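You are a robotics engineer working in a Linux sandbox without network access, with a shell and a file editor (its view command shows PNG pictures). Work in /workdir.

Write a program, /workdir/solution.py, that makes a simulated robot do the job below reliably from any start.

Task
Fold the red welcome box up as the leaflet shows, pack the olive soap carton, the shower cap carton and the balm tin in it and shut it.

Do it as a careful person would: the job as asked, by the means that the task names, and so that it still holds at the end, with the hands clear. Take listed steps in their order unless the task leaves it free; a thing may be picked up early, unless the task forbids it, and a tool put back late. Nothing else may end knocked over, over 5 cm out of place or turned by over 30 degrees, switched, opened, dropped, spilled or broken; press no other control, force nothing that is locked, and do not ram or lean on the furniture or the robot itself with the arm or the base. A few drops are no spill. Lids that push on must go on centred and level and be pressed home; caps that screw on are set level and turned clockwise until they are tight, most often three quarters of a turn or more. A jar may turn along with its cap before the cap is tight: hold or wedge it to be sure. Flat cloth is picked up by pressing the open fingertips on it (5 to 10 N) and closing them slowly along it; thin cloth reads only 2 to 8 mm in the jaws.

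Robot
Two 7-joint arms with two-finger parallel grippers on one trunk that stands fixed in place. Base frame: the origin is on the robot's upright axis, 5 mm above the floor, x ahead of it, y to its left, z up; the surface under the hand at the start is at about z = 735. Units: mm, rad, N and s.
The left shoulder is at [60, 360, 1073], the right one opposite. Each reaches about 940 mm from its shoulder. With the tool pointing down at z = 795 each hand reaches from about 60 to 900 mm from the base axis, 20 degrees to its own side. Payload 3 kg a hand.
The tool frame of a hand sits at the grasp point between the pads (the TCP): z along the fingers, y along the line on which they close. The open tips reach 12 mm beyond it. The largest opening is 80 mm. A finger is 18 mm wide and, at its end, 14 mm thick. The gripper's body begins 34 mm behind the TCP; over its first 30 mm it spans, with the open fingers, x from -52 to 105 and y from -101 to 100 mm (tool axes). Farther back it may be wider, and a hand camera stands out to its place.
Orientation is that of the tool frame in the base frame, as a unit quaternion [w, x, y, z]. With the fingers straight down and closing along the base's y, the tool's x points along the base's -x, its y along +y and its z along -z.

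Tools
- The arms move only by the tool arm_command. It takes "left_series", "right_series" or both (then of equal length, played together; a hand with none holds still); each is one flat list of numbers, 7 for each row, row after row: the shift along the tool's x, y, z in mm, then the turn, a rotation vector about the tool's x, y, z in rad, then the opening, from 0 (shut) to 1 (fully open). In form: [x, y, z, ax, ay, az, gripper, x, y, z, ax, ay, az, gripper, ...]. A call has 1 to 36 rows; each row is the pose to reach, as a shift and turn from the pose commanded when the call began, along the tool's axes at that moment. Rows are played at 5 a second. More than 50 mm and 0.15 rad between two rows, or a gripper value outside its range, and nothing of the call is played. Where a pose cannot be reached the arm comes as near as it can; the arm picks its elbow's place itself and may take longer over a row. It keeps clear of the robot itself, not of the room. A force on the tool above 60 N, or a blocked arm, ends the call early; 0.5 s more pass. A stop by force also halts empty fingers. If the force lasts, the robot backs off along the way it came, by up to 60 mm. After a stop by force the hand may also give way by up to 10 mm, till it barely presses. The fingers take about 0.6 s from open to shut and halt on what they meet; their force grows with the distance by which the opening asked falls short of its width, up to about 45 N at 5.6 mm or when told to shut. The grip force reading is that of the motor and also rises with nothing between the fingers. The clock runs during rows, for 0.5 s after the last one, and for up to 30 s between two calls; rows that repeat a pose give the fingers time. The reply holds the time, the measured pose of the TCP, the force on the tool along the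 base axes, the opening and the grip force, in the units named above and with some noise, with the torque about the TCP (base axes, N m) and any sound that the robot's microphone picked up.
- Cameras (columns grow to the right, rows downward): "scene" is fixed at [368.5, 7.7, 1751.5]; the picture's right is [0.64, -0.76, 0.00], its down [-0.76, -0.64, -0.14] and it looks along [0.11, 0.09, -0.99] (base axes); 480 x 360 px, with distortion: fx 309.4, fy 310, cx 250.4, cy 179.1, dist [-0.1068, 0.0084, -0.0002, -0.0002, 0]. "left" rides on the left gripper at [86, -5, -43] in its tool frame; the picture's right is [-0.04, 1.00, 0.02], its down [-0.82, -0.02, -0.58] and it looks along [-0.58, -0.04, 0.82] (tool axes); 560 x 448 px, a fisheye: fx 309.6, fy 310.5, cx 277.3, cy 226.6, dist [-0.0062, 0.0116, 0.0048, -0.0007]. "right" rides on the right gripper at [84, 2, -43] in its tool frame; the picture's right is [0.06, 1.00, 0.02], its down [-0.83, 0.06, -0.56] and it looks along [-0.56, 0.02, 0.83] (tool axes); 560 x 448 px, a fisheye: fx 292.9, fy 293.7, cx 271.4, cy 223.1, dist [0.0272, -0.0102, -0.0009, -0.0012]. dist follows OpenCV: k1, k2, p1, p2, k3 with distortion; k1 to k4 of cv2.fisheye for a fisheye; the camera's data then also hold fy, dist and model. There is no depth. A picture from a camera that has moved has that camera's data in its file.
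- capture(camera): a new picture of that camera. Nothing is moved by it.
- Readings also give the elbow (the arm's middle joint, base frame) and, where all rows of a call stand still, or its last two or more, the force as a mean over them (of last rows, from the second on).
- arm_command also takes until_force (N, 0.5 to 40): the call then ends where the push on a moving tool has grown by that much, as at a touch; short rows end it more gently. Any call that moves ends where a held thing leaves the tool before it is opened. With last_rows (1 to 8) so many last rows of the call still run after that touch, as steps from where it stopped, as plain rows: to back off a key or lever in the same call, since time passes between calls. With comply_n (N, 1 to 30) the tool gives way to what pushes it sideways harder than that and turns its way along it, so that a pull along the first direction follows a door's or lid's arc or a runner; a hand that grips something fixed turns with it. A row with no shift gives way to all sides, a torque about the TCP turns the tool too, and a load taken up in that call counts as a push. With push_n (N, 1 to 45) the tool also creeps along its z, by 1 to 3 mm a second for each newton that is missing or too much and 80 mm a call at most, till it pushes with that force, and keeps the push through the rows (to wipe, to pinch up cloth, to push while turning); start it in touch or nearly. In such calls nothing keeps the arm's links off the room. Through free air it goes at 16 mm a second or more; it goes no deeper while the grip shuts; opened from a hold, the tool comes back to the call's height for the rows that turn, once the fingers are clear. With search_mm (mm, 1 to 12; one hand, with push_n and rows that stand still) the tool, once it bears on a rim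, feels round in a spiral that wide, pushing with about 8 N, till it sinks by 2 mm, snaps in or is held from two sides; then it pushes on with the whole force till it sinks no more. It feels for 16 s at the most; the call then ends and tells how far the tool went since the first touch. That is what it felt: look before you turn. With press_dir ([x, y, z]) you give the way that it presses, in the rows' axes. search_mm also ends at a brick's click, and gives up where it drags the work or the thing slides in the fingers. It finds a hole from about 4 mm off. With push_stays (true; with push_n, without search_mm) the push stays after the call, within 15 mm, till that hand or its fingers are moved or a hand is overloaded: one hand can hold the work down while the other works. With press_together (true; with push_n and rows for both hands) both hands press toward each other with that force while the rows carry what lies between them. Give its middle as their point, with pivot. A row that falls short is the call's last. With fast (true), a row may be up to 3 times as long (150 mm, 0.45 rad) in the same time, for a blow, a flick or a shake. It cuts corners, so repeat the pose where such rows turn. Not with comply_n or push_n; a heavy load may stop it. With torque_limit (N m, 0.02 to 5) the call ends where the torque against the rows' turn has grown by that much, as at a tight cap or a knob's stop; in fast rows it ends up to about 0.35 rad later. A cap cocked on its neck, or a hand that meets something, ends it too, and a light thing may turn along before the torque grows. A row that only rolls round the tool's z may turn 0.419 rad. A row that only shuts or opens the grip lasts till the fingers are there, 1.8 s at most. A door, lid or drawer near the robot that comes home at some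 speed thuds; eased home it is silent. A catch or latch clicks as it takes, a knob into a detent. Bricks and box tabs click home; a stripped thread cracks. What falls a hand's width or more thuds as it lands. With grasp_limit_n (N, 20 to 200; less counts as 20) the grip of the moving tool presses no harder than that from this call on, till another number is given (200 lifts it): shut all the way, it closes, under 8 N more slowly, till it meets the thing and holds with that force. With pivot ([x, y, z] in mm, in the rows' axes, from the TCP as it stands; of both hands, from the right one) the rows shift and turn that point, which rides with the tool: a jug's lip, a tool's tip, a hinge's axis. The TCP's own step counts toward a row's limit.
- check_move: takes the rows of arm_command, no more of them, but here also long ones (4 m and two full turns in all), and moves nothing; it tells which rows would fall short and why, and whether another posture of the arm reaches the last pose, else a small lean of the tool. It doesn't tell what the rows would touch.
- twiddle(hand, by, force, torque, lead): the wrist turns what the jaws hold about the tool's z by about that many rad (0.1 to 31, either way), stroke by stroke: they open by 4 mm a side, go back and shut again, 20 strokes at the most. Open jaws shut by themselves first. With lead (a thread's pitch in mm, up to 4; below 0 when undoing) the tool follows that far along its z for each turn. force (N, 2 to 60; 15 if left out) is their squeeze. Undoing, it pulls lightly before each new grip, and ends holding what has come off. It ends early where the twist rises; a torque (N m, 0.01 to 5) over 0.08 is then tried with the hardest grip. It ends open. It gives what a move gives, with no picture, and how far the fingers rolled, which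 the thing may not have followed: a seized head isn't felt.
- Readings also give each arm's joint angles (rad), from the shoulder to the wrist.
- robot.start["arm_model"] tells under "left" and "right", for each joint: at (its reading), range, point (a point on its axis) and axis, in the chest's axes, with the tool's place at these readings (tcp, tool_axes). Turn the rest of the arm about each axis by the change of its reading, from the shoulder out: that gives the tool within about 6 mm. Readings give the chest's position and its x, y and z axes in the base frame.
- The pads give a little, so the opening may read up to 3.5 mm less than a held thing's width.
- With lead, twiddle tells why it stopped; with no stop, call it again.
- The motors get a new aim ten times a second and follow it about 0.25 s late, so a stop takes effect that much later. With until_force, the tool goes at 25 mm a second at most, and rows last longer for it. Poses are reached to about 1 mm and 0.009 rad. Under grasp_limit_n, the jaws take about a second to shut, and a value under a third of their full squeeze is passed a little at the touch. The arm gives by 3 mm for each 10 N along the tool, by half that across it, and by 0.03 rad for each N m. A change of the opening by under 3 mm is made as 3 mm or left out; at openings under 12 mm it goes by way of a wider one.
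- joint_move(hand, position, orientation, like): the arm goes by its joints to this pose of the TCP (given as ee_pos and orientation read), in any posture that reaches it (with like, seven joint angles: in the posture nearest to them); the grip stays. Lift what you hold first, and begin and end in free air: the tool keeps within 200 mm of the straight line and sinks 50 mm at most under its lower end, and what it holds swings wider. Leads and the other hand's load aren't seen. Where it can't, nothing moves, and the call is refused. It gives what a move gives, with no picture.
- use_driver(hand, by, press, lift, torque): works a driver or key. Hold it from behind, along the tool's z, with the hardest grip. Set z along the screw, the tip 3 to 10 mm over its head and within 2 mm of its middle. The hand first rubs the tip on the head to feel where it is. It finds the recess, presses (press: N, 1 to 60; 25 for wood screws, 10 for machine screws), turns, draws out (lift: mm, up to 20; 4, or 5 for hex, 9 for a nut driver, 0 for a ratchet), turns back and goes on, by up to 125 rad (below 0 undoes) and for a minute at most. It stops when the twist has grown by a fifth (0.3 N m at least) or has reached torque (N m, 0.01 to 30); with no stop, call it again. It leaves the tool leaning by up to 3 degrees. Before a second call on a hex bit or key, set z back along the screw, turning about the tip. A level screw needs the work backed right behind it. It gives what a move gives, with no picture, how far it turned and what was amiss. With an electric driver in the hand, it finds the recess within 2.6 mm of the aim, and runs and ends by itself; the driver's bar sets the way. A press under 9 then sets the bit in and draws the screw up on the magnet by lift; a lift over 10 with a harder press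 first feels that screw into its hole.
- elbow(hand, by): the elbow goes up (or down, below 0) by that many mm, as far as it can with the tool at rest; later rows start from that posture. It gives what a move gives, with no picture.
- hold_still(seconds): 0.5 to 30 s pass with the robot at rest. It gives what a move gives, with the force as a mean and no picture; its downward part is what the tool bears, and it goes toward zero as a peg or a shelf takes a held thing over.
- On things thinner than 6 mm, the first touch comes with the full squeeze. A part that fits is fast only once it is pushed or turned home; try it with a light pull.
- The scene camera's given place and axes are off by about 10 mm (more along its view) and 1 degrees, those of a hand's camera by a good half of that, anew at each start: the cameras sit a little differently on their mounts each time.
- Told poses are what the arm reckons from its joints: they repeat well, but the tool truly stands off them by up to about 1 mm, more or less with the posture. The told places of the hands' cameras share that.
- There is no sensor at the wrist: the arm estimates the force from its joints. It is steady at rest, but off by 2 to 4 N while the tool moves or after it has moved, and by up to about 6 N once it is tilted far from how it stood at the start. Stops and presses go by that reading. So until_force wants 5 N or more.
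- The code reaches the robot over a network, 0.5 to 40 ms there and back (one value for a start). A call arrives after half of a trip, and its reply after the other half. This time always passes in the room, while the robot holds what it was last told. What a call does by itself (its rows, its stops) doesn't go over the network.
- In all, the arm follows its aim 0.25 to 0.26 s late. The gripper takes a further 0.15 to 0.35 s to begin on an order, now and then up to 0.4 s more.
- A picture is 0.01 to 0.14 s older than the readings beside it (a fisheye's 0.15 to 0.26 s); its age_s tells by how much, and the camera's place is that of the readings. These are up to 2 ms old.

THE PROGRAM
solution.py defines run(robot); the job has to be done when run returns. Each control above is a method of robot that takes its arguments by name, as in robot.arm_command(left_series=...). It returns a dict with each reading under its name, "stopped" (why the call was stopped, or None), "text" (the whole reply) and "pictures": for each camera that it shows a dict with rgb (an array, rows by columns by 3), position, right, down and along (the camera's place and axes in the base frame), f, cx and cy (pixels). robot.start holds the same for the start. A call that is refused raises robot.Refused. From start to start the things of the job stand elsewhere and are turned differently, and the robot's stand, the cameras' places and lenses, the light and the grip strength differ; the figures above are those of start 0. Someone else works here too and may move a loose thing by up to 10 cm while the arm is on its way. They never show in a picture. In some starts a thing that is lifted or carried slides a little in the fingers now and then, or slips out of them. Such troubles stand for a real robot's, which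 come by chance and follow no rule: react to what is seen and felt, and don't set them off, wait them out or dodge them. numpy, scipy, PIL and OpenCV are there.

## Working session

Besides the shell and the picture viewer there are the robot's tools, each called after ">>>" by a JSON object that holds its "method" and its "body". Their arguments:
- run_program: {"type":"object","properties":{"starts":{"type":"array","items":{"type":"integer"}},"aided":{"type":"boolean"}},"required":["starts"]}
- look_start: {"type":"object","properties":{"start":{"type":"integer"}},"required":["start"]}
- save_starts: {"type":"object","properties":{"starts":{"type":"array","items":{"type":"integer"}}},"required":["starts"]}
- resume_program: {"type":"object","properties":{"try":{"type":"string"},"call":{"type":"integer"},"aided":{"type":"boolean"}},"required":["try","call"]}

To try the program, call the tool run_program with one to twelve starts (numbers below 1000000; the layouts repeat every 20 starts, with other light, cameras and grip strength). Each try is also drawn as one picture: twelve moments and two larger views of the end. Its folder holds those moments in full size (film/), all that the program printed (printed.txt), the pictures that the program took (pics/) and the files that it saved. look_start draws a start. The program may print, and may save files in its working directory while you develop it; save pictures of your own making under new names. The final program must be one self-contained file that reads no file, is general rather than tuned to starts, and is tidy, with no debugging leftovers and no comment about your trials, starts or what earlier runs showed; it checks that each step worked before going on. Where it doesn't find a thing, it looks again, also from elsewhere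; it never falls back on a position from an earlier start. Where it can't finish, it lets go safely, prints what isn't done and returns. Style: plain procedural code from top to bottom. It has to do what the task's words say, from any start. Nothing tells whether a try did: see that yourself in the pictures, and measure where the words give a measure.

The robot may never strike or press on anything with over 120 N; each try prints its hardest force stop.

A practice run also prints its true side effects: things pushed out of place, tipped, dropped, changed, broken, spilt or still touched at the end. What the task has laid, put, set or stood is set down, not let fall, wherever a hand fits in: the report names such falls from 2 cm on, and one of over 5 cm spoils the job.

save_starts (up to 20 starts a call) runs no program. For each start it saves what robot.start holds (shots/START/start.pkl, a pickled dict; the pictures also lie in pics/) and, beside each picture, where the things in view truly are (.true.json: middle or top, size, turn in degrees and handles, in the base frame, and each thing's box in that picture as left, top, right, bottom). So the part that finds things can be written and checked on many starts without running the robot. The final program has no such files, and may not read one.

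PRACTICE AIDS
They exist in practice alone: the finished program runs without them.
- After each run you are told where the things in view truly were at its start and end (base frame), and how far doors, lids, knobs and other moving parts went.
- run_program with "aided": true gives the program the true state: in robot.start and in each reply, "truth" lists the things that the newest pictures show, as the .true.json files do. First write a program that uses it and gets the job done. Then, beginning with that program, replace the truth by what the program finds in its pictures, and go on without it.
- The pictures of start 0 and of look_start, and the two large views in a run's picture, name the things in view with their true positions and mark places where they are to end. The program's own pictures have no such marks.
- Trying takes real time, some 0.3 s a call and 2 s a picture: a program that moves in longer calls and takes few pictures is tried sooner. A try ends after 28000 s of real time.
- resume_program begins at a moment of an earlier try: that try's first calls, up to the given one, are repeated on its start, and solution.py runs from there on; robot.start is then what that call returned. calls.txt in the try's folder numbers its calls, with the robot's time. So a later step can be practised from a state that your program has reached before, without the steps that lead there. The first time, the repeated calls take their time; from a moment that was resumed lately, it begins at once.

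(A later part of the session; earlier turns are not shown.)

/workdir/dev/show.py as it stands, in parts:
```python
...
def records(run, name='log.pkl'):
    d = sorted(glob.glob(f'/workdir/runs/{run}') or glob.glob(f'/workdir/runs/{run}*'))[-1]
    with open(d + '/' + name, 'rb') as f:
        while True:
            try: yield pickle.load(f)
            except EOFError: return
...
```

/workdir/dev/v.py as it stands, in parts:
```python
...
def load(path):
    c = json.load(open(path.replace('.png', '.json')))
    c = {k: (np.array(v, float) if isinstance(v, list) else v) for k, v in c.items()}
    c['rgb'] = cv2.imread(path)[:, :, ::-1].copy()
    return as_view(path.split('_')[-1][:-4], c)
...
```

View /workdir/tmp/a.png

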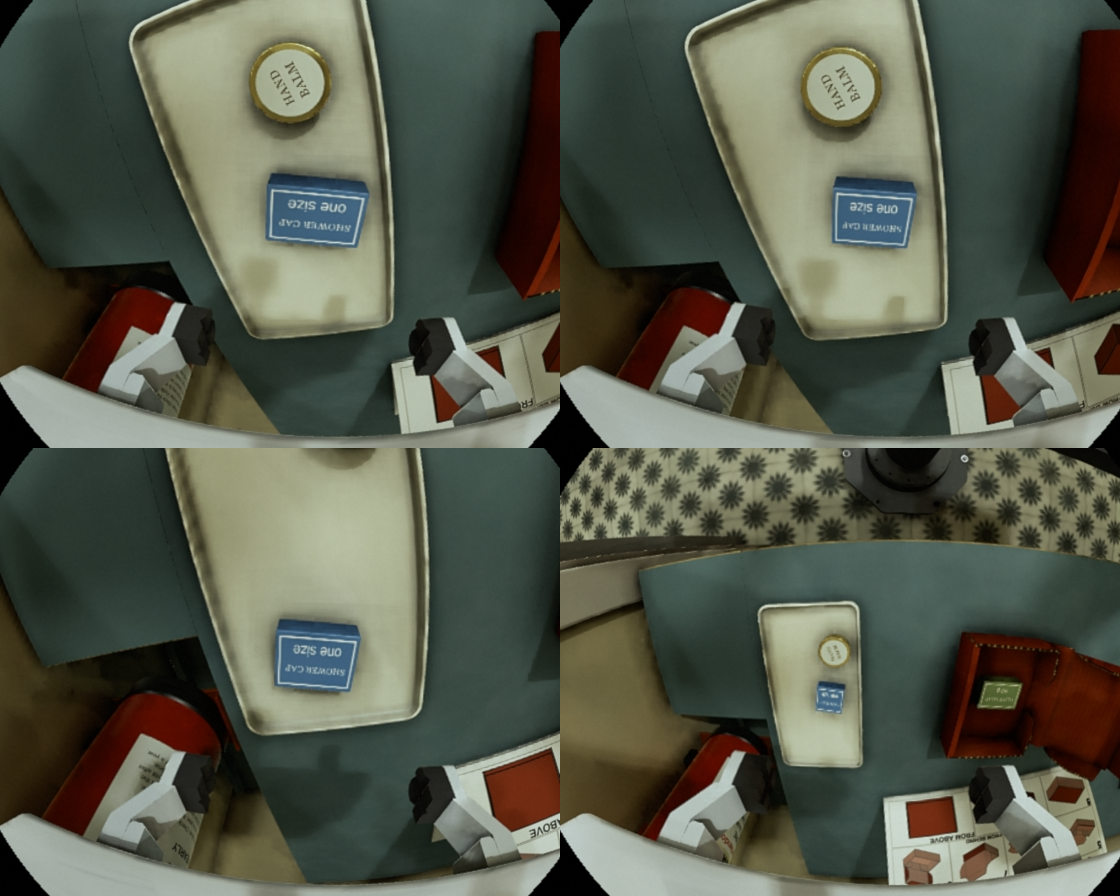

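```bash
cd /workdir && cat > solution.py <<'EOF'
def run(robot):
    def jaw(o, n=4, **kw):
        r = robot.arm_command(right_series=[0,0,0,0,0,0,o/80]*n, **kw)
        if 'crack' in r['text']: print('CRACK', o, r['right_gripper_width']); raise SystemExit
        return f"{o}:{r['right_gripper_width']}/{r['right_gripper_force']}"
    for o in (60.5, 60, 59.6, 59.2, 58.8, 58.4, 58, 57, 55):
        jaw(64); print(jaw(o, 6, grasp_limit_n=20), end=' ')
    for start in (63, 66, 70, 77, 77, 77):
        jaw(start); print(start, jaw(0, 3, grasp_limit_n=20), end=' ')
    for f in (22, 24, 26, 28, 31, 35, 40, 45):
        print(f, jaw(0, 5, grasp_limit_n=f), end=' ')
EOF
```

```text
(no output)
```

>>> {"method": "resume_program", "body": {"try": "047_start52", "call": 246, "aided": true}}

```text
start 52: the program ran to its end; ended at 574 s after 20 calls; force stops 0; side effects: wb cap broken; wb cap is still touched; picture: runs/048_start52/film.png
truly, at the start (base frame, mm): red welcome box middle [492.0, 163.0, 746.0], turned 23.0 degrees; olive soap carton middle [653.0, -167.0, 759.0], turned -97.0 degrees; red welcome box inside top [491.0, 165.0, 748.0], turned 23.0 degrees; shower cap carton middle [581.0, -144.0, 758.0], turned -100.0 degrees; balm tin middle [502.0, -152.0, 758.0], turned -158.0 degrees; toiletries tray middle [579.0, -162.0, 751.0], turned 97.0 degrees; red welcome box right side middle [595.0, 207.0, 746.0], turned to -0.0 degrees (shut 90.0, open 0.0); red welcome box right back ear middle [560.0, 291.0, 746.0], turned to 0.0 degrees (shut 90.0, open 0.0); red welcome box back wall middle [456.0, 248.0, 746.0], turned to -0.0 degrees (shut 90.0, open 0.0); red welcome box right front ear middle [631.0, 122.0, 746.0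], turned to -0.0 degrees (shut 90.0, open 0.0); red welcome box front wall middle [528.0, 78.0, 746.0], turned to -0.0 degrees (shut 90.0, open 0.0); red welcome box wall top middle [539.0, 52.0, 746.0], turned to -0.0 degrees (shut 90.0, open 0.0); red welcome box right lid wing middle [514.0, 370.0, 746.0], turned to 0.0 degrees (shut 90.0, open 0.0); red welcome box left side middle [389.0, 120.0, 746.0], turned to -0.0 degrees (shut 90.0, open 0.0); red welcome box lid middle [422.0, 329.0, 746.0], turned to -0.0 degrees (shut 90.0, open 0.0); red welcome box inner wall middle [550.0, 25.0, 746.0], turned to -0.0 degrees (shut 90.0, open 0.0)
truly, at the end (base frame, mm): red welcome box middle [553.0, 75.0, 746.0], turned 0.0 degrees; olive soap carton middle [550.0, 79.0, 758.0], turned -90.0 degrees; red welcome box inside top [553.0, 77.0, 748.0], turned 0.0 degrees; shower cap carton middle [581.0, -144.0, 758.0], turned -99.0 degrees; balm tin middle [502.0, -153.0, 758.0], turned -158.0 degrees; toiletries tray middle [578.0, -165.0, 751.0], turned 97.0 degrees; red welcome box front wall middle [554.0, 9.0, 772.0], turned to 89.4 degrees (shut 90.0, open 0.0); red welcome box right front ear middle [611.0, 12.0, 772.0], turned to 89.6 degrees (shut 90.0, open 0.0); red welcome box wall top middle [554.0, 12.0, 797.0], turned to 88.8 degrees (shut 90.0, open 0.0); red welcome box inner wall middle [554.0, 16.0, 772.0], turned to 90.3 degrees (shut 90.0, open 0.0); red welcome box left front ear middle [496.0, 12.0, 772.0], turned to 89.6 degrees (shut 90.0, open 0.0); red welcome box lid flap middle [552.0, 274.0, 875.0], turned to 65.6 degrees (shut 90.0, open 0.0); red welcome box right side middle [640.0, 76.0, 772.0], turned to 90.1 degrees (shut 90.0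, open 0.0); red welcome box left lid wing middle [470.0, 220.0, 833.0], turned to 90.3 degrees (shut 90.0, open 0.0); red welcome box left side middle [466.0, 75.0, 772.0], turned to 89.1 degrees (shut 90.0, open 0.0); red welcome box lid middle [552.0, 230.0, 816.0], turned to -0.2 degrees (shut 90.0, open 0.0)
truly, parts that move: red welcome box right side turns from 90 (shut) to 0 (open) degrees: -0 at the start, -0 to 135.9 on the way, 90.1 at the end; red welcome box right back ear turns from 90 (shut) to 0 (open) degrees: 0 at the start, -2.8 to 153.5 on the way, 86.4 at the end; red welcome box back wall turns from 90 (shut) to 0 (open) degrees: -0 at the start, -0.3 to 90.5 on the way, 38.4 at the end; red welcome box right front ear turns from 90 (shut) to 0 (open) degrees: -0 at the start, -2.9 to 150.3 on the way, 89.6 at the end; red welcome box front wall turns from 90 (shut) to 0 (open) degrees: -0 at the start, -0 to 91.6 on the way, 89.4 at the end; red welcome box wall top turns from 90 (shut) to 0 (open) degrees: -0 at the start, -0 to 98.5 on the way, 88.8 at the end; red welcome box right lid wing turns from 90 (shut) to 0 (open) degrees: 0 at the start, 0 to 153.6 on the way, 90 at the end; red welcome box left side turns from 90 (shut) to 0 (open) degrees: -0 at the start, -0 to 134.4 on the way, 89.1 at the end
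60.5:60.1/0.3 60:60.1/0.4 59.6:59.4/1.4 59.2:59.2/2.4 58.8:60.1/0.0 58.4:58.5/5.8 58:58.7/5.2 57:58.3/6.7 55:56.0/7.0 CRACK 0 48.6
```

```bash
cd /workdir && cat > solution.py <<'EOF'
def run(robot):
    def jaw(o, n=4, z=0, **kw):
        r = robot.arm_command(right_series=[0,0,z,0,0,0,o/80]*n, **kw)
        if 'crack' in r['text']: print('CRACK', o, r['right_gripper_width']); raise SystemExit
        return f"{o}:{r['right_gripper_width']}/{r['right_gripper_force']}"
    jaw(77, z=-1)
    for o in (58.8, 58.8, 58, 58, 57, 57, 56, 56, 59, 55, 55, 59, 54, 59):
        jaw(64); print(jaw(o, 4), jaw(o, 8).split(':')[1], end=' | ')
EOF
```

```text
(no output)
```

>>> {"method": "resume_program", "body": {"try": "047_start52", "call": 246, "aided": true}}

```text
start 52: the program ran to its end; ended at 548 s after 6 calls; force stops 0; side effects: wb cap broken; the hand isn't clear of wb cap; picture: runs/049_start52/film.png
truly, at the start (base frame, mm): red welcome box middle [492.0, 163.0, 746.0], turned 23.0 degrees; olive soap carton middle [653.0, -167.0, 759.0], turned -97.0 degrees; red welcome box inside top [491.0, 165.0, 748.0], turned 23.0 degrees; shower cap carton middle [581.0, -144.0, 758.0], turned -100.0 degrees; balm tin middle [502.0, -152.0, 758.0], turned -158.0 degrees; toiletries tray middle [579.0, -162.0, 751.0], turned 97.0 degrees; red welcome box right side middle [595.0, 207.0, 746.0], turned to -0.0 degrees (shut 90.0, open 0.0); red welcome box right back ear middle [560.0, 291.0, 746.0], turned to 0.0 degrees (shut 90.0, open 0.0); red welcome box back wall middle [456.0, 248.0, 746.0], turned to -0.0 degrees (shut 90.0, open 0.0); red welcome box right front ear middle [631.0, 122.0, 746.0], turned to -0.0 degrees (shut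 90.0, open 0.0); red welcome box front wall middle [528.0, 78.0, 746.0], turned to -0.0 degrees (shut 90.0, open 0.0); red welcome box wall top middle [539.0, 52.0, 746.0], turned to -0.0 degrees (shut 90.0, open 0.0); red welcome box right lid wing middle [514.0, 370.0, 746.0], turned to 0.0 degrees (shut 90.0, open 0.0); red welcome box left side middle [389.0, 120.0, 746.0], turned to -0.0 degrees (shut 90.0, open 0.0); red welcome box lid middle [422.0, 329.0, 746.0], turned to -0.0 degrees (shut 90.0, open 0.0); red welcome box inner wall middle [550.0, 25.0, 746.0], turned to -0.0 degrees (shut 90.0, open 0.0)
truly, at the end (base frame, mm): red welcome box middle [553.0, 75.0, 746.0], turned 0.0 degrees; olive soap carton middle [550.0, 79.0, 758.0], turned -90.0 degrees; red welcome box inside top [553.0, 77.0, 748.0], turned 0.0 degrees; shower cap carton middle [581.0, -144.0, 758.0], turned -98.0 degrees; balm tin middle [502.0, -152.0, 758.0], turned -158.0 degrees; toiletries tray middle [579.0, -162.0, 751.0], turned 97.0 degrees; red welcome box front wall middle [554.0, 9.0, 772.0], turned to 89.4 degrees (shut 90.0, open 0.0); red welcome box wall top middle [554.0, 12.0, 797.0], turned to 88.8 degrees (shut 90.0, open 0.0); red welcome box inner wall middle [554.0, 16.0, 772.0], turned to 90.3 degrees (shut 90.0, open 0.0); red welcome box lid flap middle [552.0, 274.0, 875.0], turned to 65.6 degrees (shut 90.0, open 0.0); red welcome box right side middle [640.0, 76.0, 772.0], turned to 90.1 degrees (shut 90.0, open 0.0); red welcome box left lid wing middle [470.0, 220.0, 833.0], turned to 90.3 degrees (shut 90.0, open 0.0); red welcome box left side middle [466.0, 75.0, 772.0], turned to 89.1 degrees (shut 90.0, open 0.0); red welcome box lid middle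 [552.0, 230.0, 816.0], turned to -0.2 degrees (shut 90.0, open 0.0); red welcome box right back ear middle [611.0, 141.0, 772.0], turned to 86.4 degrees (shut 90.0, open 0.0); red welcome box right lid wing middle [634.0, 222.0, 833.0], turned to 90.0 degrees (shut 90.0, open 0.0)
truly, parts that move: red welcome box right side turns from 90 (shut) to 0 (open) degrees: -0 at the start, -0 to 90.1 on the way, 90.1 at the end; red welcome box right back ear turns from 90 (shut) to 0 (open) degrees: 0 at the start, 0 to 86.4 on the way, 86.4 at the end; red welcome box back wall turns from 90 (shut) to 0 (open) degrees: -0 at the start, -0 to -0 on the way, -0 at the end; red welcome box right front ear turns from 90 (shut) to 0 (open) degrees: -0 at the start, -0 to -0 on the way, -0 at the end; red welcome box front wall turns from 90 (shut) to 0 (open) degrees: -0 at the start, -0 to 89.4 on the way, 89.4 at the end; red welcome box wall top turns from 90 (shut) to 0 (open) degrees: -0 at the start, -0 to 88.8 on the way, 88.8 at the end; red welcome box right lid wing turns from 90 (shut) to 0 (open) degrees: 0 at the start, 0 to 90 on the way, 90 at the end; red welcome box left side turns from 90 (shut) to 0 (open) degrees: -0 at the start, -0 to 89.1 on the way, 89.1 at the end
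58.8:58.9/4.1 58.9/3.7 | CRACK 58.8 59.2
```

```bash
cd /workdir && cat > solution.py <<'EOF'
def run(robot):
    def jaw(o, n=3, z=0, **kw):
        r = robot.arm_command(right_series=[0,0,z,0,0,0,o/80]*n, **kw)
        if 'crack' in r['text']: print('CRACK', o, r['right_gripper_width']); raise SystemExit
        return f"{r['right_gripper_width']}/{r['right_gripper_force']}"
    jaw(77, z=-1, grasp_limit_n=20)
    for o in (70, 69, 68.4, 68, 66, 65, 63): print(o, jaw(o), end=' ')
    for o in (60, 59.4, 58.8, 58.2, 57.6, 57, 56, 55):
        print('\n', o, end=': ')
        for _ in range(6):
            jaw(max(o + 3.2, 61.5)); print(jaw(o), end=' ')
EOF
```

```text
(no output)
```

>>> {"method": "resume_program", "body": {"try": "047_start52", "call": 246, "aided": true}}

```text
start 52: the program ran to its end; ended at 570 s after 28 calls; force stops 0; side effects: wb cap broken; the hand isn't clear of wb cap; picture: runs/050_start52/film.png
truly, at the start (base frame, mm): red welcome box middle [492.0, 163.0, 746.0], turned 23.0 degrees; olive soap carton middle [653.0, -167.0, 759.0], turned -97.0 degrees; red welcome box inside top [491.0, 165.0, 748.0], turned 23.0 degrees; shower cap carton middle [581.0, -144.0, 758.0], turned -100.0 degrees; balm tin middle [502.0, -152.0, 758.0], turned -158.0 degrees; toiletries tray middle [579.0, -162.0, 751.0], turned 97.0 degrees; red welcome box right side middle [595.0, 207.0, 746.0], turned to -0.0 degrees (shut 90.0, open 0.0); red welcome box right back ear middle [560.0, 291.0, 746.0], turned to 0.0 degrees (shut 90.0, open 0.0); red welcome box back wall middle [456.0, 248.0, 746.0], turned to -0.0 degrees (shut 90.0, open 0.0); red welcome box right front ear middle [631.0, 122.0, 746.0],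 turned to -0.0 degrees (shut 90.0, open 0.0); red welcome box front wall middle [528.0, 78.0, 746.0], turned to -0.0 degrees (shut 90.0, open 0.0); red welcome box wall top middle [539.0, 52.0, 746.0], turned to -0.0 degrees (shut 90.0, open 0.0); red welcome box right lid wing middle [514.0, 370.0, 746.0], turned to 0.0 degrees (shut 90.0, open 0.0); red welcome box left side middle [389.0, 120.0, 746.0], turned to -0.0 degrees (shut 90.0, open 0.0); red welcome box lid middle [422.0, 329.0, 746.0], turned to -0.0 degrees (shut 90.0, open 0.0); red welcome box inner wall middle [550.0, 25.0, 746.0], turned to -0.0 degrees (shut 90.0, open 0.0)
truly, at the end (base frame, mm): red welcome box middle [553.0, 75.0, 746.0], turned 0.0 degrees; olive soap carton middle [550.0, 79.0, 758.0], turned -90.0 degrees; red welcome box inside top [553.0, 77.0, 748.0], turned 0.0 degrees; shower cap carton middle [581.0, -144.0, 758.0], turned -98.0 degrees; balm tin middle [502.0, -152.0, 758.0], turned -158.0 degrees; toiletries tray middle [579.0, -162.0, 751.0], turned 97.0 degrees; red welcome box front wall middle [554.0, 9.0, 772.0], turned to 89.4 degrees (shut 90.0, open 0.0); red welcome box wall top middle [554.0, 12.0, 797.0], turned to 88.8 degrees (shut 90.0, open 0.0); red welcome box inner wall middle [554.0, 16.0, 772.0], turned to 90.3 degrees (shut 90.0, open 0.0); red welcome box lid flap middle [552.0, 274.0, 875.0], turned to 65.6 degrees (shut 90.0, open 0.0); red welcome box right side middle [640.0, 76.0, 772.0], turned to 90.1 degrees (shut 90.0, open 0.0); red welcome box left lid wing middle [470.0, 220.0, 833.0], turned to 90.3 degrees (shut 90.0, open 0.0); red welcome box left side middle [466.0, 75.0, 772.0], turned to 89.1 degrees (shut 90.0, open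 0.0); red welcome box lid middle [552.0, 230.0, 816.0], turned to -0.2 degrees (shut 90.0, open 0.0); red welcome box right back ear middle [611.0, 141.0, 772.0], turned to 86.4 degrees (shut 90.0, open 0.0); red welcome box right lid wing middle [634.0, 222.0, 833.0], turned to 90.0 degrees (shut 90.0, open 0.0)
truly, parts that move: red welcome box right side turns from 90 (shut) to 0 (open) degrees: -0 at the start, -0 to 90.1 on the way, 90.1 at the end; red welcome box right back ear turns from 90 (shut) to 0 (open) degrees: 0 at the start, 0 to 86.4 on the way, 86.4 at the end; red welcome box back wall turns from 90 (shut) to 0 (open) degrees: -0 at the start, -0 to -0 on the way, -0 at the end; red welcome box right front ear turns from 90 (shut) to 0 (open) degrees: -0 at the start, -0 to -0 on the way, -0 at the end; red welcome box front wall turns from 90 (shut) to 0 (open) degrees: -0 at the start, -0 to 89.4 on the way, 89.4 at the end; red welcome box wall top turns from 90 (shut) to 0 (open) degrees: -0 at the start, -0 to 88.8 on the way, 88.8 at the end; red welcome box right lid wing turns from 90 (shut) to 0 (open) degrees: 0 at the start, 0 to 90 on the way, 90 at the end; red welcome box left side turns from 90 (shut) to 0 (open) degrees: -0 at the start, -0 to 89.1 on the way, 89.1 at the end
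70 70.0/0.0 69 70.0/0.0 68.4 70.0/0.1 68 67.0/0.0 66 67.0/0.0 65 64.1/0.0 63 64.1/0.0 
 60: 60.1/0.7 60.1/0.4 60.3/0.1 60.3/0.6 60.3/0.0 60.3/0.1 
 59.4: 59.6/1.3 58.3/5.5 59.6/1.4 CRACK 59.4 59.8
```

```bash
cd /workdir && ls runs/050_start52 runs/050_start52/film runs/050_start52/pics | tr '\n' ' '; tail -5 runs/050_start52/calls.txt | cut -c1-200
```

```text
runs/050_start52: calls.txt film film.png printed.txt solution.py  runs/050_start52/film: 00_535s.png 01_535s.png 02_535s.png 03_564s.png 04_564s.png 05_564s.png 06_564s.png 07_564s.png 08_564s.png 09_570s.png 10_570s.png 11_570s.png 270 564.9 s arm_command
271 566.2 s arm_command
272 567.3 s arm_command
273 568.4 s arm_command
274 570.1 s arm_commandls: cannot access 'runs/050_start52/pics': No such file or directory
```

```bash
cd /workdir && cat > solution.py <<'EOF'
import cv2, numpy as np
def run(robot):
    pics = []
    def pic(label):
        im = robot.capture(camera='right')['pictures']['right']['rgb'][230:400, 120:420, ::-1].copy()
        cv2.putText(im, label, (3, 14), 0, 0.5, (0, 0, 255), 1); pics.append(im)
    def jaw(o, n=3, z=0, **kw):
        r = robot.arm_command(right_series=[0,0,z,0,0,0,o/80]*n, **kw)
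        return f"{r['right_gripper_width']}/{r['right_gripper_force']}" + 'CRACK' * ('crack' in r['text'])
    jaw(77, z=-1, grasp_limit_n=20); jaw(67); pic('start')
    def series():
        for o in (59.6, 59.2, 58.6, 58, 57, 56, 55, 0):
            print('\n', o, end=': ')
            for _ in range(10 if o > 58 else 4):
                s = jaw(o, 4); print(s, end=' ')
                if 'CRACK' in s: pic(s); jaw(67); pic('after'); return
                jaw(67)
            pic(str(o))
    series()
    pics += [pics[0] * 0] * (-len(pics) % 3)
    cv2.imwrite('sheet.png', np.vstack([np.hstack(pics[i:i + 3]) for i in range(0, len(pics), 3)]))
EOF
```

```text
(no output)
```

>>> {"method": "resume_program", "body": {"try": "047_start52", "call": 246}}

```text
start 52: the program ran to its end; ended at 554 s after 13 calls; force stops 0; side effects: wb cap broken; the hand isn't clear of wb cap; picture: runs/051_start52/film.png
truly, at the start (base frame, mm): red welcome box middle [492.0, 163.0, 746.0], turned 23.0 degrees; olive soap carton middle [653.0, -167.0, 759.0], turned -97.0 degrees; red welcome box inside top [491.0, 165.0, 748.0], turned 23.0 degrees; shower cap carton middle [581.0, -144.0, 758.0], turned -100.0 degrees; balm tin middle [502.0, -152.0, 758.0], turned -158.0 degrees; toiletries tray middle [579.0, -162.0, 751.0], turned 97.0 degrees; red welcome box right side middle [595.0, 207.0, 746.0], turned to -0.0 degrees (shut 90.0, open 0.0); red welcome box right back ear middle [560.0, 291.0, 746.0], turned to 0.0 degrees (shut 90.0, open 0.0); red welcome box back wall middle [456.0, 248.0, 746.0], turned to -0.0 degrees (shut 90.0, open 0.0); red welcome box right front ear middle [631.0, 122.0, 746.0], turned to -0.0 degrees (shut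 90.0, open 0.0); red welcome box front wall middle [528.0, 78.0, 746.0], turned to -0.0 degrees (shut 90.0, open 0.0); red welcome box wall top middle [539.0, 52.0, 746.0], turned to -0.0 degrees (shut 90.0, open 0.0); red welcome box right lid wing middle [514.0, 370.0, 746.0], turned to 0.0 degrees (shut 90.0, open 0.0); red welcome box left side middle [389.0, 120.0, 746.0], turned to -0.0 degrees (shut 90.0, open 0.0); red welcome box lid middle [422.0, 329.0, 746.0], turned to -0.0 degrees (shut 90.0, open 0.0); red welcome box inner wall middle [550.0, 25.0, 746.0], turned to -0.0 degrees (shut 90.0, open 0.0)
truly, at the end (base frame, mm): red welcome box middle [553.0, 75.0, 746.0], turned 0.0 degrees; olive soap carton middle [550.0, 79.0, 758.0], turned -90.0 degrees; red welcome box inside top [553.0, 77.0, 748.0], turned 0.0 degrees; shower cap carton middle [580.0, -144.0, 758.0], turned -98.0 degrees; balm tin middle [502.0, -152.0, 758.0], turned -158.0 degrees; toiletries tray middle [579.0, -162.0, 751.0], turned 97.0 degrees; red welcome box front wall middle [554.0, 9.0, 772.0], turned to 89.4 degrees (shut 90.0, open 0.0); red welcome box wall top middle [554.0, 12.0, 797.0], turned to 88.8 degrees (shut 90.0, open 0.0); red welcome box inner wall middle [554.0, 16.0, 772.0], turned to 90.3 degrees (shut 90.0, open 0.0); red welcome box lid flap middle [552.0, 274.0, 875.0], turned to 65.6 degrees (shut 90.0, open 0.0); red welcome box right side middle [640.0, 76.0, 772.0], turned to 90.1 degrees (shut 90.0, open 0.0); red welcome box left lid wing middle [470.0, 220.0, 833.0], turned to 90.3 degrees (shut 90.0, open 0.0); red welcome box left side middle [466.0, 75.0, 772.0], turned to 89.1 degrees (shut 90.0, open 0.0); red welcome box lid middle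 [552.0, 230.0, 816.0], turned to -0.2 degrees (shut 90.0, open 0.0); red welcome box right back ear middle [611.0, 141.0, 772.0], turned to 86.4 degrees (shut 90.0, open 0.0); red welcome box right lid wing middle [634.0, 222.0, 833.0], turned to 90.0 degrees (shut 90.0, open 0.0)
truly, parts that move: red welcome box right side turns from 90 (shut) to 0 (open) degrees: -0 at the start, -0 to 90.1 on the way, 90.1 at the end; red welcome box right back ear turns from 90 (shut) to 0 (open) degrees: 0 at the start, 0 to 86.4 on the way, 86.4 at the end; red welcome box back wall turns from 90 (shut) to 0 (open) degrees: -0 at the start, -0 to -0 on the way, -0 at the end; red welcome box right front ear turns from 90 (shut) to 0 (open) degrees: -0 at the start, -0 to -0 on the way, -0 at the end; red welcome box front wall turns from 90 (shut) to 0 (open) degrees: -0 at the start, -0 to 89.4 on the way, 89.4 at the end; red welcome box wall top turns from 90 (shut) to 0 (open) degrees: -0 at the start, -0 to 88.8 on the way, 88.8 at the end; red welcome box right lid wing turns from 90 (shut) to 0 (open) degrees: 0 at the start, 0 to 90 on the way, 90 at the end; red welcome box left side turns from 90 (shut) to 0 (open) degrees: -0 at the start, -0 to 89.1 on the way, 89.1 at the end

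 59.6: 59.6/2.1 59.8/1.2 59.9/1.0 60.1/0.1CRACK
```

View /workdir/runs/051_start52/sheet.png

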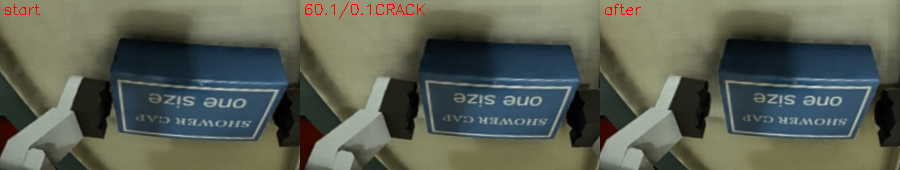

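```bash
cd /workdir && cat > solution.py <<'EOF'
def run(robot):
    def jaw(o, n=3, z=0, **kw):
        t = jaw.t; r = robot.arm_command(right_series=[0,0,z,0,0,0,o/80]*n, grasp_limit_n=20, **kw); jaw.t = r['t']
        return f"{r['right_gripper_width']}/{r['right_gripper_force']}" + 'CRACK' * ('crack' in r['text'])
    jaw.t = 0
    jaw(77, z=-1); jaw(64)
    for o in (58.5, 57.5):
        print('\n', o, end=': ')
        for _ in range(15):
            s = jaw(o, 6); print(s, end=' ')
            if 'CRACK' in s: break
            jaw(64)
        else: continue
        break
    print()
    for o in (64, 55, 64, 55, 64, 55, 64, 55, 64, 55, 64, 53, 64, 53, 64, 53, 64, 51.5, 64, 51.5, 64, 51.5):
        s = jaw(o, 6)
        if o < 64: print(o, s, end=' ')
EOF
```

```text
(no output)
```

>>> {"method": "resume_program", "body": {"try": "047_start52", "call": 246}}

```text
start 52: the program ran to its end; ended at 645 s after 57 calls; force stops 0; side effects: wb cap broken; the hand isn't clear of wb cap; picture: runs/052_start52/film.png
truly, at the start (base frame, mm): red welcome box middle [492.0, 163.0, 746.0], turned 23.0 degrees; olive soap carton middle [653.0, -167.0, 759.0], turned -97.0 degrees; red welcome box inside top [491.0, 165.0, 748.0], turned 23.0 degrees; shower cap carton middle [581.0, -144.0, 758.0], turned -100.0 degrees; balm tin middle [502.0, -152.0, 758.0], turned -158.0 degrees; toiletries tray middle [579.0, -162.0, 751.0], turned 97.0 degrees; red welcome box right side middle [595.0, 207.0, 746.0], turned to -0.0 degrees (shut 90.0, open 0.0); red welcome box right back ear middle [560.0, 291.0, 746.0], turned to 0.0 degrees (shut 90.0, open 0.0); red welcome box back wall middle [456.0, 248.0, 746.0], turned to -0.0 degrees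 (shut 90.0, open 0.0); red welcome box right front ear middle [631.0, 122.0, 746.0], turned to -0.0 degrees (shut 90.0, open 0.0); red welcome box front wall middle [528.0, 78.0, 746.0], turned to -0.0 degrees (shut 90.0, open 0.0); red welcome box wall top middle [539.0, 52.0, 746.0], turned to -0.0 degrees (shut 90.0, open 0.0); red welcome box right lid wing middle [514.0, 370.0, 746.0], turned to 0.0 degrees (shut 90.0, open 0.0); red welcome box left side middle [389.0, 120.0, 746.0], turned to -0.0 degrees (shut 90.0, open 0.0); red welcome box lid middle [422.0, 329.0, 746.0], turned to -0.0 degrees (shut 90.0, open 0.0); red welcome box inner wall middle [550.0, 25.0, 746.0], turned to -0.0 degrees (shut 90.0, open 0.0)
truly, at the end (base frame, mm): red welcome box middle [553.0, 75.0, 746.0], turned 0.0 degrees; olive soap carton middle [550.0, 79.0, 758.0], turned -90.0 degrees; red welcome box inside top [553.0, 77.0, 748.0], turned 0.0 degrees; shower cap carton middle [581.0, -144.0, 758.0], turned -99.0 degrees; balm tin middle [502.0, -152.0, 758.0], turned -158.0 degrees; toiletries tray middle [579.0, -162.0, 751.0], turned 97.0 degrees; red welcome box front wall middle [554.0, 9.0, 772.0], turned to 89.4 degrees (shut 90.0, open 0.0); red welcome box wall top middle [554.0, 12.0, 797.0], turned to 88.8 degrees (shut 90.0, open 0.0); red welcome box inner wall middle [554.0, 16.0, 772.0], turned to 90.3 degrees (shut 90.0, open 0.0); red welcome box lid flap middle [552.0, 274.0, 875.0], turned to 65.6 degrees (shut 90.0, open 0.0); red welcome box right side middle [640.0, 76.0, 772.0], turned to 90.1 degrees (shut 90.0, open 0.0); red welcome box left lid wing middle [470.0, 220.0, 833.0], turned to 90.3 degrees (shut 90.0, open 0.0); red welcome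 box left side middle [466.0, 75.0, 772.0], turned to 89.1 degrees (shut 90.0, open 0.0); red welcome box lid middle [552.0, 230.0, 816.0], turned to -0.2 degrees (shut 90.0, open 0.0); red welcome box right back ear middle [611.0, 141.0, 772.0], turned to 86.4 degrees (shut 90.0, open 0.0); red welcome box right lid wing middle [634.0, 222.0, 833.0], turned to 90.0 degrees (shut 90.0, open 0.0)
truly, parts that move: red welcome box right side turns from 90 (shut) to 0 (open) degrees: -0 at the start, -0 to 90.1 on the way, 90.1 at the end; red welcome box right back ear turns from 90 (shut) to 0 (open) degrees: 0 at the start, 0 to 86.4 on the way, 86.4 at the end; red welcome box back wall turns from 90 (shut) to 0 (open) degrees: -0 at the start, -0 to -0 on the way, -0 at the end; red welcome box right front ear turns from 90 (shut) to 0 (open) degrees: -0 at the start, -0 to -0 on the way, -0 at the end; red welcome box front wall turns from 90 (shut) to 0 (open) degrees: -0 at the start, -0 to 89.4 on the way, 89.4 at the end; red welcome box wall top turns from 90 (shut) to 0 (open) degrees: -0 at the start, -0 to 88.8 on the way, 88.8 at the end; red welcome box right lid wing turns from 90 (shut) to 0 (open) degrees: 0 at the start, 0 to 90 on the way, 90 at the end; red welcome box left side turns from 90 (shut) to 0 (open) degrees: -0 at the start, -0 to 89.1 on the way, 89.1 at the end

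 58.5: 58.9/4.1 58.3/5.8 57.8/6.1 59.8/0.0 59.8/0.1 59.8/0.1 59.8/0.0 59.8/0.0 59.8/0.0 59.8/0.1 59.8/0.1 59.8/0.1 59.8/0.1 59.8/0.1 59.8/0.1 
 57.5: 58.0/5.2 50.0/10.8CRACK 
55 54.5/0.0 55 54.5/0.2 55 54.5/0.1 55 54.5/0.0 55 54.7/0.0 53 52.7/0.0 53 52.7/0.2 53 52.7/0.0 51.5 51.8/0.0 51.5 51.8/0.1 51.5 51.8/0.1
```

```bash
cd /workdir && cat > tmp/g.py <<'EOF'
import sys, glob; sys.path.insert(0,'dev')
from show import *
for d in sorted(glob.glob('runs/047*')+glob.glob('runs/039_start6')):
    f={}
    for r in records(d[5:]):
        l=r['kw'].get('grasp_limit_n')
        if l and 'right_series' in r['kw']: f.setdefault(l,[]).append(f"{r['right_gripper_width']:.1f}/{r['right_gripper_force']:.0f}")
    print(d[5:], {k:' '.join(v) for k,v in f.items()})
for d in sorted(glob.glob('runs/0[0123]*')):
    if not os.path.exists(d+'/log.pkl'): continue
    try: s=[f"{r['right_gripper_width']:.1f}/{r['right_gripper_force']:.0f}" for r in records(d[5:]) if 35<r.get('right_gripper_width',0)<62 and r['right_gripper_force']>12 and 'pack' in r.get('tag','')]
    except Exception: continue
    if s: print(d[5:], ' '.join(s))
EOF
python3 tmp/g.py; grep -h -A8 '"shower cap carton"' shots/*/pics/*scene.true.json 2>/dev/null | head -0; python3 - <<'EOF'
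import json,glob,collections
c=collections.Counter()
for f in glob.glob('/workdir/shots/**/*.true.json',recursive=True):
    T=json.load(open(f)); T=T if isinstance(T,list) else T.get('things',[])
    for t in T:
        if t['name']=='shower cap carton': c[tuple(t['size'])]+=1
print(c)
EOF
```

```text
039_start6 {200: '2.8/35 17.2/33 17.0/35 16.5/34 13.5/32', 20: '17.5/22 17.0/22 17.0/22 10.5/15 42.0/21 58.0/19 45.8/21'}
047_start40 {200: '2.8/51 2.8/51 2.8/51 2.3/52 2.3/51 1.8/51 2.3/51 0.0/35 0.0/38 0.0/39 0.0/38', 20: '2.8/21 2.5/21 2.3/22 0.0/38 0.0/38'}
047_start43 {200: '2.8/52 2.8/52 2.8/52 2.5/52 2.5/52 2.2/52 2.2/52 1.7/52 0.0/40 1.7/52 0.0/40 9.0/52 9.0/52', 20: '2.8/21 2.8/21 2.5/22 0.0/39 0.0/40 9.2/22'}
047_start44 {200: '2.9/45 9.2/45 9.2/45', 20: '9.4/19'}
047_start45 {}
047_start49 {200: '2.6/64 9.0/64 9.0/64', 20: '9.3/21'}
047_start52 {200: '2.9/48 9.2/47 9.2/46', 20: '9.4/20 43.4/18 49.0/17 0.9/0 44.3/13'}
047_start55 {200: '2.6/54 9.2/54 9.2/54', 20: '9.2/22'}
047_start56 {200: '2.8/45 9.1/45 9.1/45', 20: '9.4/18 38.8/18 58.4/16 44.4/17'}
039_start6 42.0/21 42.0/21 42.0/21 42.0/20 42.0/21 42.0/21 58.0/19 58.0/20 58.0/20 58.0/20 58.0/19 58.0/20 45.8/21 45.8/21 45.8/20 45.8/21 45.8/20 45.8/21
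Counter({(60.0, 40.0, 18.0): 120})
```

```bash
cd /workdir && cat > solution.py <<'EOF'
def run(robot):
    def jaw(o, n=3, z=0, **kw):
        r = robot.arm_command(right_series=[0,0,z,0,0,0,o/80]*n, **kw)
        return f"{r['right_gripper_width']}/{r['right_gripper_force']:.0f}" + 'CRACK' * ('crack' in r['text'])
    jaw(77, z=-1, grasp_limit_n=200); jaw(67)
    for o in (59.3, 58.6, 58, 57.3, 56.6, 55.5):
        print('\n', o, end=': ')
        for _ in range(10):
            s = jaw(o, 4); print(s, end=' ')
            if 'CRACK' in s: return
            jaw(67)
EOF
```

```text
(no output)
```

>>> {"method": "resume_program", "body": {"try": "047_start52", "call": 246}}

```text
start 52: the program ran to its end; ended at 551 s after 9 calls; force stops 0; side effects: wb cap broken; the hand isn't clear of wb cap; picture: runs/053_start52/film.png
truly, at the start (base frame, mm): red welcome box middle [492.0, 163.0, 746.0], turned 23.0 degrees; olive soap carton middle [653.0, -167.0, 759.0], turned -97.0 degrees; red welcome box inside top [491.0, 165.0, 748.0], turned 23.0 degrees; shower cap carton middle [581.0, -144.0, 758.0], turned -100.0 degrees; balm tin middle [502.0, -152.0, 758.0], turned -158.0 degrees; toiletries tray middle [579.0, -162.0, 751.0], turned 97.0 degrees; red welcome box right side middle [595.0, 207.0, 746.0], turned to -0.0 degrees (shut 90.0, open 0.0); red welcome box right back ear middle [560.0, 291.0, 746.0], turned to 0.0 degrees (shut 90.0, open 0.0); red welcome box back wall middle [456.0, 248.0, 746.0], turned to -0.0 degrees (shut 90.0, open 0.0); red welcome box right front ear middle [631.0, 122.0, 746.0], turned to -0.0 degrees (shut 90.0, open 0.0); red welcome box front wall middle [528.0, 78.0, 746.0],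 turned to -0.0 degrees (shut 90.0, open 0.0); red welcome box wall top middle [539.0, 52.0, 746.0], turned to -0.0 degrees (shut 90.0, open 0.0); red welcome box right lid wing middle [514.0, 370.0, 746.0], turned to 0.0 degrees (shut 90.0, open 0.0); red welcome box left side middle [389.0, 120.0, 746.0], turned to -0.0 degrees (shut 90.0, open 0.0); red welcome box lid middle [422.0, 329.0, 746.0], turned to -0.0 degrees (shut 90.0, open 0.0); red welcome box inner wall middle [550.0, 25.0, 746.0], turned to -0.0 degrees (shut 90.0, open 0.0)
truly, at the end (base frame, mm): red welcome box middle [553.0, 75.0, 746.0], turned 0.0 degrees; olive soap carton middle [550.0, 79.0, 758.0], turned -90.0 degrees; red welcome box inside top [553.0, 77.0, 748.0], turned 0.0 degrees; shower cap carton middle [581.0, -144.0, 758.0], turned -98.0 degrees; balm tin middle [502.0, -152.0, 758.0], turned -158.0 degrees; toiletries tray middle [579.0, -162.0, 751.0], turned 97.0 degrees; red welcome box front wall middle [554.0, 9.0, 772.0], turned to 89.4 degrees (shut 90.0, open 0.0); red welcome box wall top middle [554.0, 12.0, 797.0], turned to 88.8 degrees (shut 90.0, open 0.0); red welcome box inner wall middle [554.0, 16.0, 772.0], turned to 90.3 degrees (shut 90.0, open 0.0); red welcome box lid flap middle [552.0, 274.0, 875.0], turned to 65.6 degrees (shut 90.0, open 0.0); red welcome box right side middle [640.0, 76.0, 772.0], turned to 90.1 degrees (shut 90.0, open 0.0); red welcome box left lid wing middle [470.0, 220.0, 833.0], turned to 90.3 degrees (shut 90.0, open 0.0); red welcome box left side middle [466.0, 75.0, 772.0], turned to 89.1 degrees (shut 90.0, open 0.0); red welcome box lid middle [552.0, 230.0, 816.0], turned to -0.2 degrees (shut 90.0, open 0.0);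 red welcome box right back ear middle [611.0, 141.0, 772.0], turned to 86.4 degrees (shut 90.0, open 0.0); red welcome box right lid wing middle [634.0, 222.0, 833.0], turned to 90.0 degrees (shut 90.0, open 0.0)
truly, parts that move: red welcome box right side turns from 90 (shut) to 0 (open) degrees: -0 at the start, -0 to 90.1 on the way, 90.1 at the end; red welcome box right back ear turns from 90 (shut) to 0 (open) degrees: 0 at the start, 0 to 86.4 on the way, 86.4 at the end; red welcome box back wall turns from 90 (shut) to 0 (open) degrees: -0 at the start, -0 to -0 on the way, -0 at the end; red welcome box right front ear turns from 90 (shut) to 0 (open) degrees: -0 at the start, -0 to -0 on the way, -0 at the end; red welcome box front wall turns from 90 (shut) to 0 (open) degrees: -0 at the start, -0 to 89.4 on the way, 89.4 at the end; red welcome box wall top turns from 90 (shut) to 0 (open) degrees: -0 at the start, -0 to 88.8 on the way, 88.8 at the end; red welcome box right lid wing turns from 90 (shut) to 0 (open) degrees: 0 at the start, 0 to 90 on the way, 90 at the end; red welcome box left side turns from 90 (shut) to 0 (open) degrees: -0 at the start, -0 to 89.1 on the way, 89.1 at the end

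 59.3: 59.4/2 58.3/6 59.6/1 58.9/0CRACK
```

```bash
cd /workdir && cat > solution.py <<'EOF'
import numpy as np
from scipy.spatial.transform import Rotation
def run(robot):
    out = open('out.txt', 'w')
    w, x, y, z = robot.start['right_orientation']; R = Rotation.from_quat([x, y, z, w]).as_matrix()
    def go(d, o):
        robot.arm_command(right_series=[float(v) for k in range(1, 11) for v in list(R.T @ np.array(d) * k / 10) + [0, 0, 0, o / 80]])
    def jaw(o, n=3, **kw):
        r = robot.arm_command(right_series=[0,0,0,0,0,0,o/80]*n, **kw)
        return f"{r['right_gripper_width']}" + (f"/{r['right_gripper_force']:.0f}" if r['right_gripper_force'] > 0.6 else '') + 'CRACK' * ('crack' in r['text'])
    go((0, 0, 40), 77); jaw(77, grasp_limit_n=200)
    for a, b, n in ((67, 59.3, 4), (64, 58.5, 4), (62.5, 59.3, 4), (67, 59.3, 1), (75, 59.3, 4)):
        print(a, b, n, ' '.join(jaw(a) + '>' + jaw(b, n) for _ in range(9)), file=out)
    go((-78, -8.5, 0), 66); go((0, 0, -40), 66)
    print([t['size'] for t in robot.start['truth'] if 'balm' in t['name']], jaw(0, grasp_limit_n=20), jaw(0, grasp_limit_n=200), file=out)
    W = float(jaw(0, grasp_limit_n=20).split('/')[0]); jaw(60, grasp_limit_n=200)
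    for d in (1.5, 1, 0.5, 0, -0.5, -1, -2, -3):
        print(round(W + d, 1), ' '.join([jaw(W + 8), jaw(W + d, 4)][1] for _ in range(8)), file=out)
    out.close()
EOF
```

```text
(no output)
```

>>> {"method": "resume_program", "body": {"try": "047_start52", "call": 246, "aided": true}}

```text
start 52: the program crashed; ended at 780 s after 164 calls; force stops 0; side effects: the hand isn't clear of wb balm; picture: runs/054_start52/film.png
truly, at the start (base frame, mm): red welcome box middle [492.0, 163.0, 746.0], turned 23.0 degrees; olive soap carton middle [653.0, -167.0, 759.0], turned -97.0 degrees; red welcome box inside top [491.0, 165.0, 748.0], turned 23.0 degrees; shower cap carton middle [581.0, -144.0, 758.0], turned -100.0 degrees; balm tin middle [502.0, -152.0, 758.0], turned -158.0 degrees; toiletries tray middle [579.0, -162.0, 751.0], turned 97.0 degrees; red welcome box right side middle [595.0, 207.0, 746.0], turned to -0.0 degrees (shut 90.0, open 0.0); red welcome box right back ear middle [560.0, 291.0, 746.0], turned to 0.0 degrees (shut 90.0, open 0.0); red welcome box back wall middle [456.0, 248.0, 746.0], turned to -0.0 degrees (shut 90.0, open 0.0); red welcome box right front ear middle [631.0, 122.0, 746.0], turned to -0.0 degrees (shut 90.0, open 0.0); red welcome box front wall middle [528.0, 78.0, 746.0], turned to -0.0 degrees (shut 90.0, open 0.0); red welcome box wall top middle [539.0, 52.0, 746.0], turned to -0.0 degrees (shut 90.0, open 0.0); red welcome box right lid wing middle [514.0, 370.0, 746.0], turned to 0.0 degrees (shut 90.0, open 0.0); red welcome box left side middle [389.0, 120.0, 746.0], turned to -0.0 degrees (shut 90.0, open 0.0); red welcome box lid middle [422.0, 329.0, 746.0], turned to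 -0.0 degrees (shut 90.0, open 0.0); red welcome box inner wall middle [550.0, 25.0, 746.0], turned to -0.0 degrees (shut 90.0, open 0.0)
truly, at the end (base frame, mm): red welcome box middle [553.0, 75.0, 746.0], turned 0.0 degrees; olive soap carton middle [550.0, 79.0, 758.0], turned -90.0 degrees; red welcome box inside top [553.0, 77.0, 748.0], turned 0.0 degrees; shower cap carton middle [585.0, -136.0, 758.0], turned -100.0 degrees; balm tin middle [533.0, -157.0, 758.0], turned -158.0 degrees; toiletries tray middle [584.0, -148.0, 751.0], turned 96.0 degrees; red welcome box front wall middle [554.0, 9.0, 772.0], turned to 89.4 degrees (shut 90.0, open 0.0); red welcome box wall top middle [554.0, 12.0, 797.0], turned to 88.8 degrees (shut 90.0, open 0.0); red welcome box inner wall middle [554.0, 16.0, 772.0], turned to 90.3 degrees (shut 90.0, open 0.0); red welcome box lid flap middle [552.0, 274.0, 875.0], turned to 65.6 degrees (shut 90.0, open 0.0); red welcome box left side middle [466.0, 75.0, 772.0], turned to 89.1 degrees (shut 90.0, open 0.0); red welcome box left lid wing middle [470.0, 220.0, 833.0], turned to 90.3 degrees (shut 90.0, open 0.0); red welcome box lid middle [552.0, 230.0, 816.0], turned to -0.2 degrees (shut 90.0, open 0.0); red welcome box right side middle [640.0, 76.0, 772.0], turned to 90.1 degrees (shut 90.0, open 0.0); red welcome box right lid wing middle [634.0, 222.0, 833.0], turned to 90.0 degrees (shut 90.0, open 0.0); red welcome box left back ear middle [494.0, 141.0, 772.0], turned to 85.2 degrees (shut 90.0, open 0.0)
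truly, parts that move: red welcome box right side turns from 90 (shut) to 0 (open) degrees: -0 at the start, -0 to 90.1 on the way, 90.1 at the end; red welcome box right back ear turns from 90 (shut) to 0 (open) degrees: 0 at the start, 0 to 86.4 on the way, 86.4 at the end; red welcome box back wall turns from 90 (shut) to 0 (open) degrees: -0 at the start, -0 to -0 on the way, -0 at the end; red welcome box right front ear turns from 90 (shut) to 0 (open) degrees: -0 at the start, -0 to -0 on the way, -0 at the end; red welcome box front wall turns from 90 (shut) to 0 (open) degrees: -0 at the start, -0 to 89.4 on the way, 89.4 at the end; red welcome box wall top turns from 90 (shut) to 0 (open) degrees: -0 at the start, -0 to 88.8 on the way, 88.8 at the end; red welcome box right lid wing turns from 90 (shut) to 0 (open) degrees: 0 at the start, 0 to 90 on the way, 90 at the end; red welcome box left side turns from 90 (shut) to 0 (open) degrees: -0 at the start, -0 to 89.1 on the way, 89.1 at the end
Traceback (most recent call last):
  File "solution.py", line 18, in run
    print(round(W + d, 1), ' '.join([jaw(W + 8), jaw(W + d, 4)][1] for _ in range(8)), file=out)
                           ~~~~~~~~^^^^^^^^^^^^^^^^^^^^^^^^^^^^^^^^^^^^^^^^^^^^^^^^^^
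  File "solution.py", line 18, in <genexpr>
    print(round(W + d, 1), ' '.join([jaw(W + 8), jaw(W + d, 4)][1] for _ in range(8)), file=out)
                                                 ~~~^^^^^^^^^^
  File "solution.py", line 9, in jaw
    r = robot.arm_command(right_series=[0,0,0,0,0,0,o/80]*n, **kw)
Refused: -0.00625 is not a number from 0 to 1
```

```bash
cd /workdir && cat runs/054*/out.txt
```

```text
67 59.3 4 67.0>59.0 67.0>59.0 67.0>59.0 67.0>59.0 67.0>59.0 67.0>59.0 67.0>59.0 67.0>59.0 67.0>59.0
64 58.5 4 64.1>58.0 64.1>58.0 64.1>58.0 64.1>58.0 64.1>58.0 64.1>58.0 64.1>58.0 64.1>58.0 64.1>58.0
62.5 59.3 4 61.9>59.0 61.9>59.0 61.9>59.0 61.9>59.0 61.9>59.0 61.9>59.0 61.9>59.0 61.9>59.0 61.9>59.0
67 59.3 1 67.0>59.0 67.0>59.0 67.0>59.0 67.0>59.0 67.0>59.0 67.0>59.0 67.0>59.0 67.0>59.0 67.0>59.0
75 59.3 4 75.1>59.0 75.1>59.0 75.1>59.0 75.1>59.0 75.1>59.0 75.1>59.0 75.1>59.0 75.1>59.0 75.1>59.0
[[42.0, 42.0, 17.0]] 0.0/36 0.0/37
1.5 0.0/36 0.0/36 0.0/36 0.0/36 0.0/36 0.0/37 0.0/36 0.0/36
1.0 0.0/36 0.0/36 0.0/37 0.0/36 0.0/36 0.0/36 0.0/36 0.0/36
0.5 0.0/37 0.0/36 0.0/36 0.0/36 0.0/36 0.0/36 0.0/36 0.0/36
0.0 0.0/36 0.0/37 0.0/37 0.0/36 0.0/36 0.0/36 0.0/36 0.0/37
```

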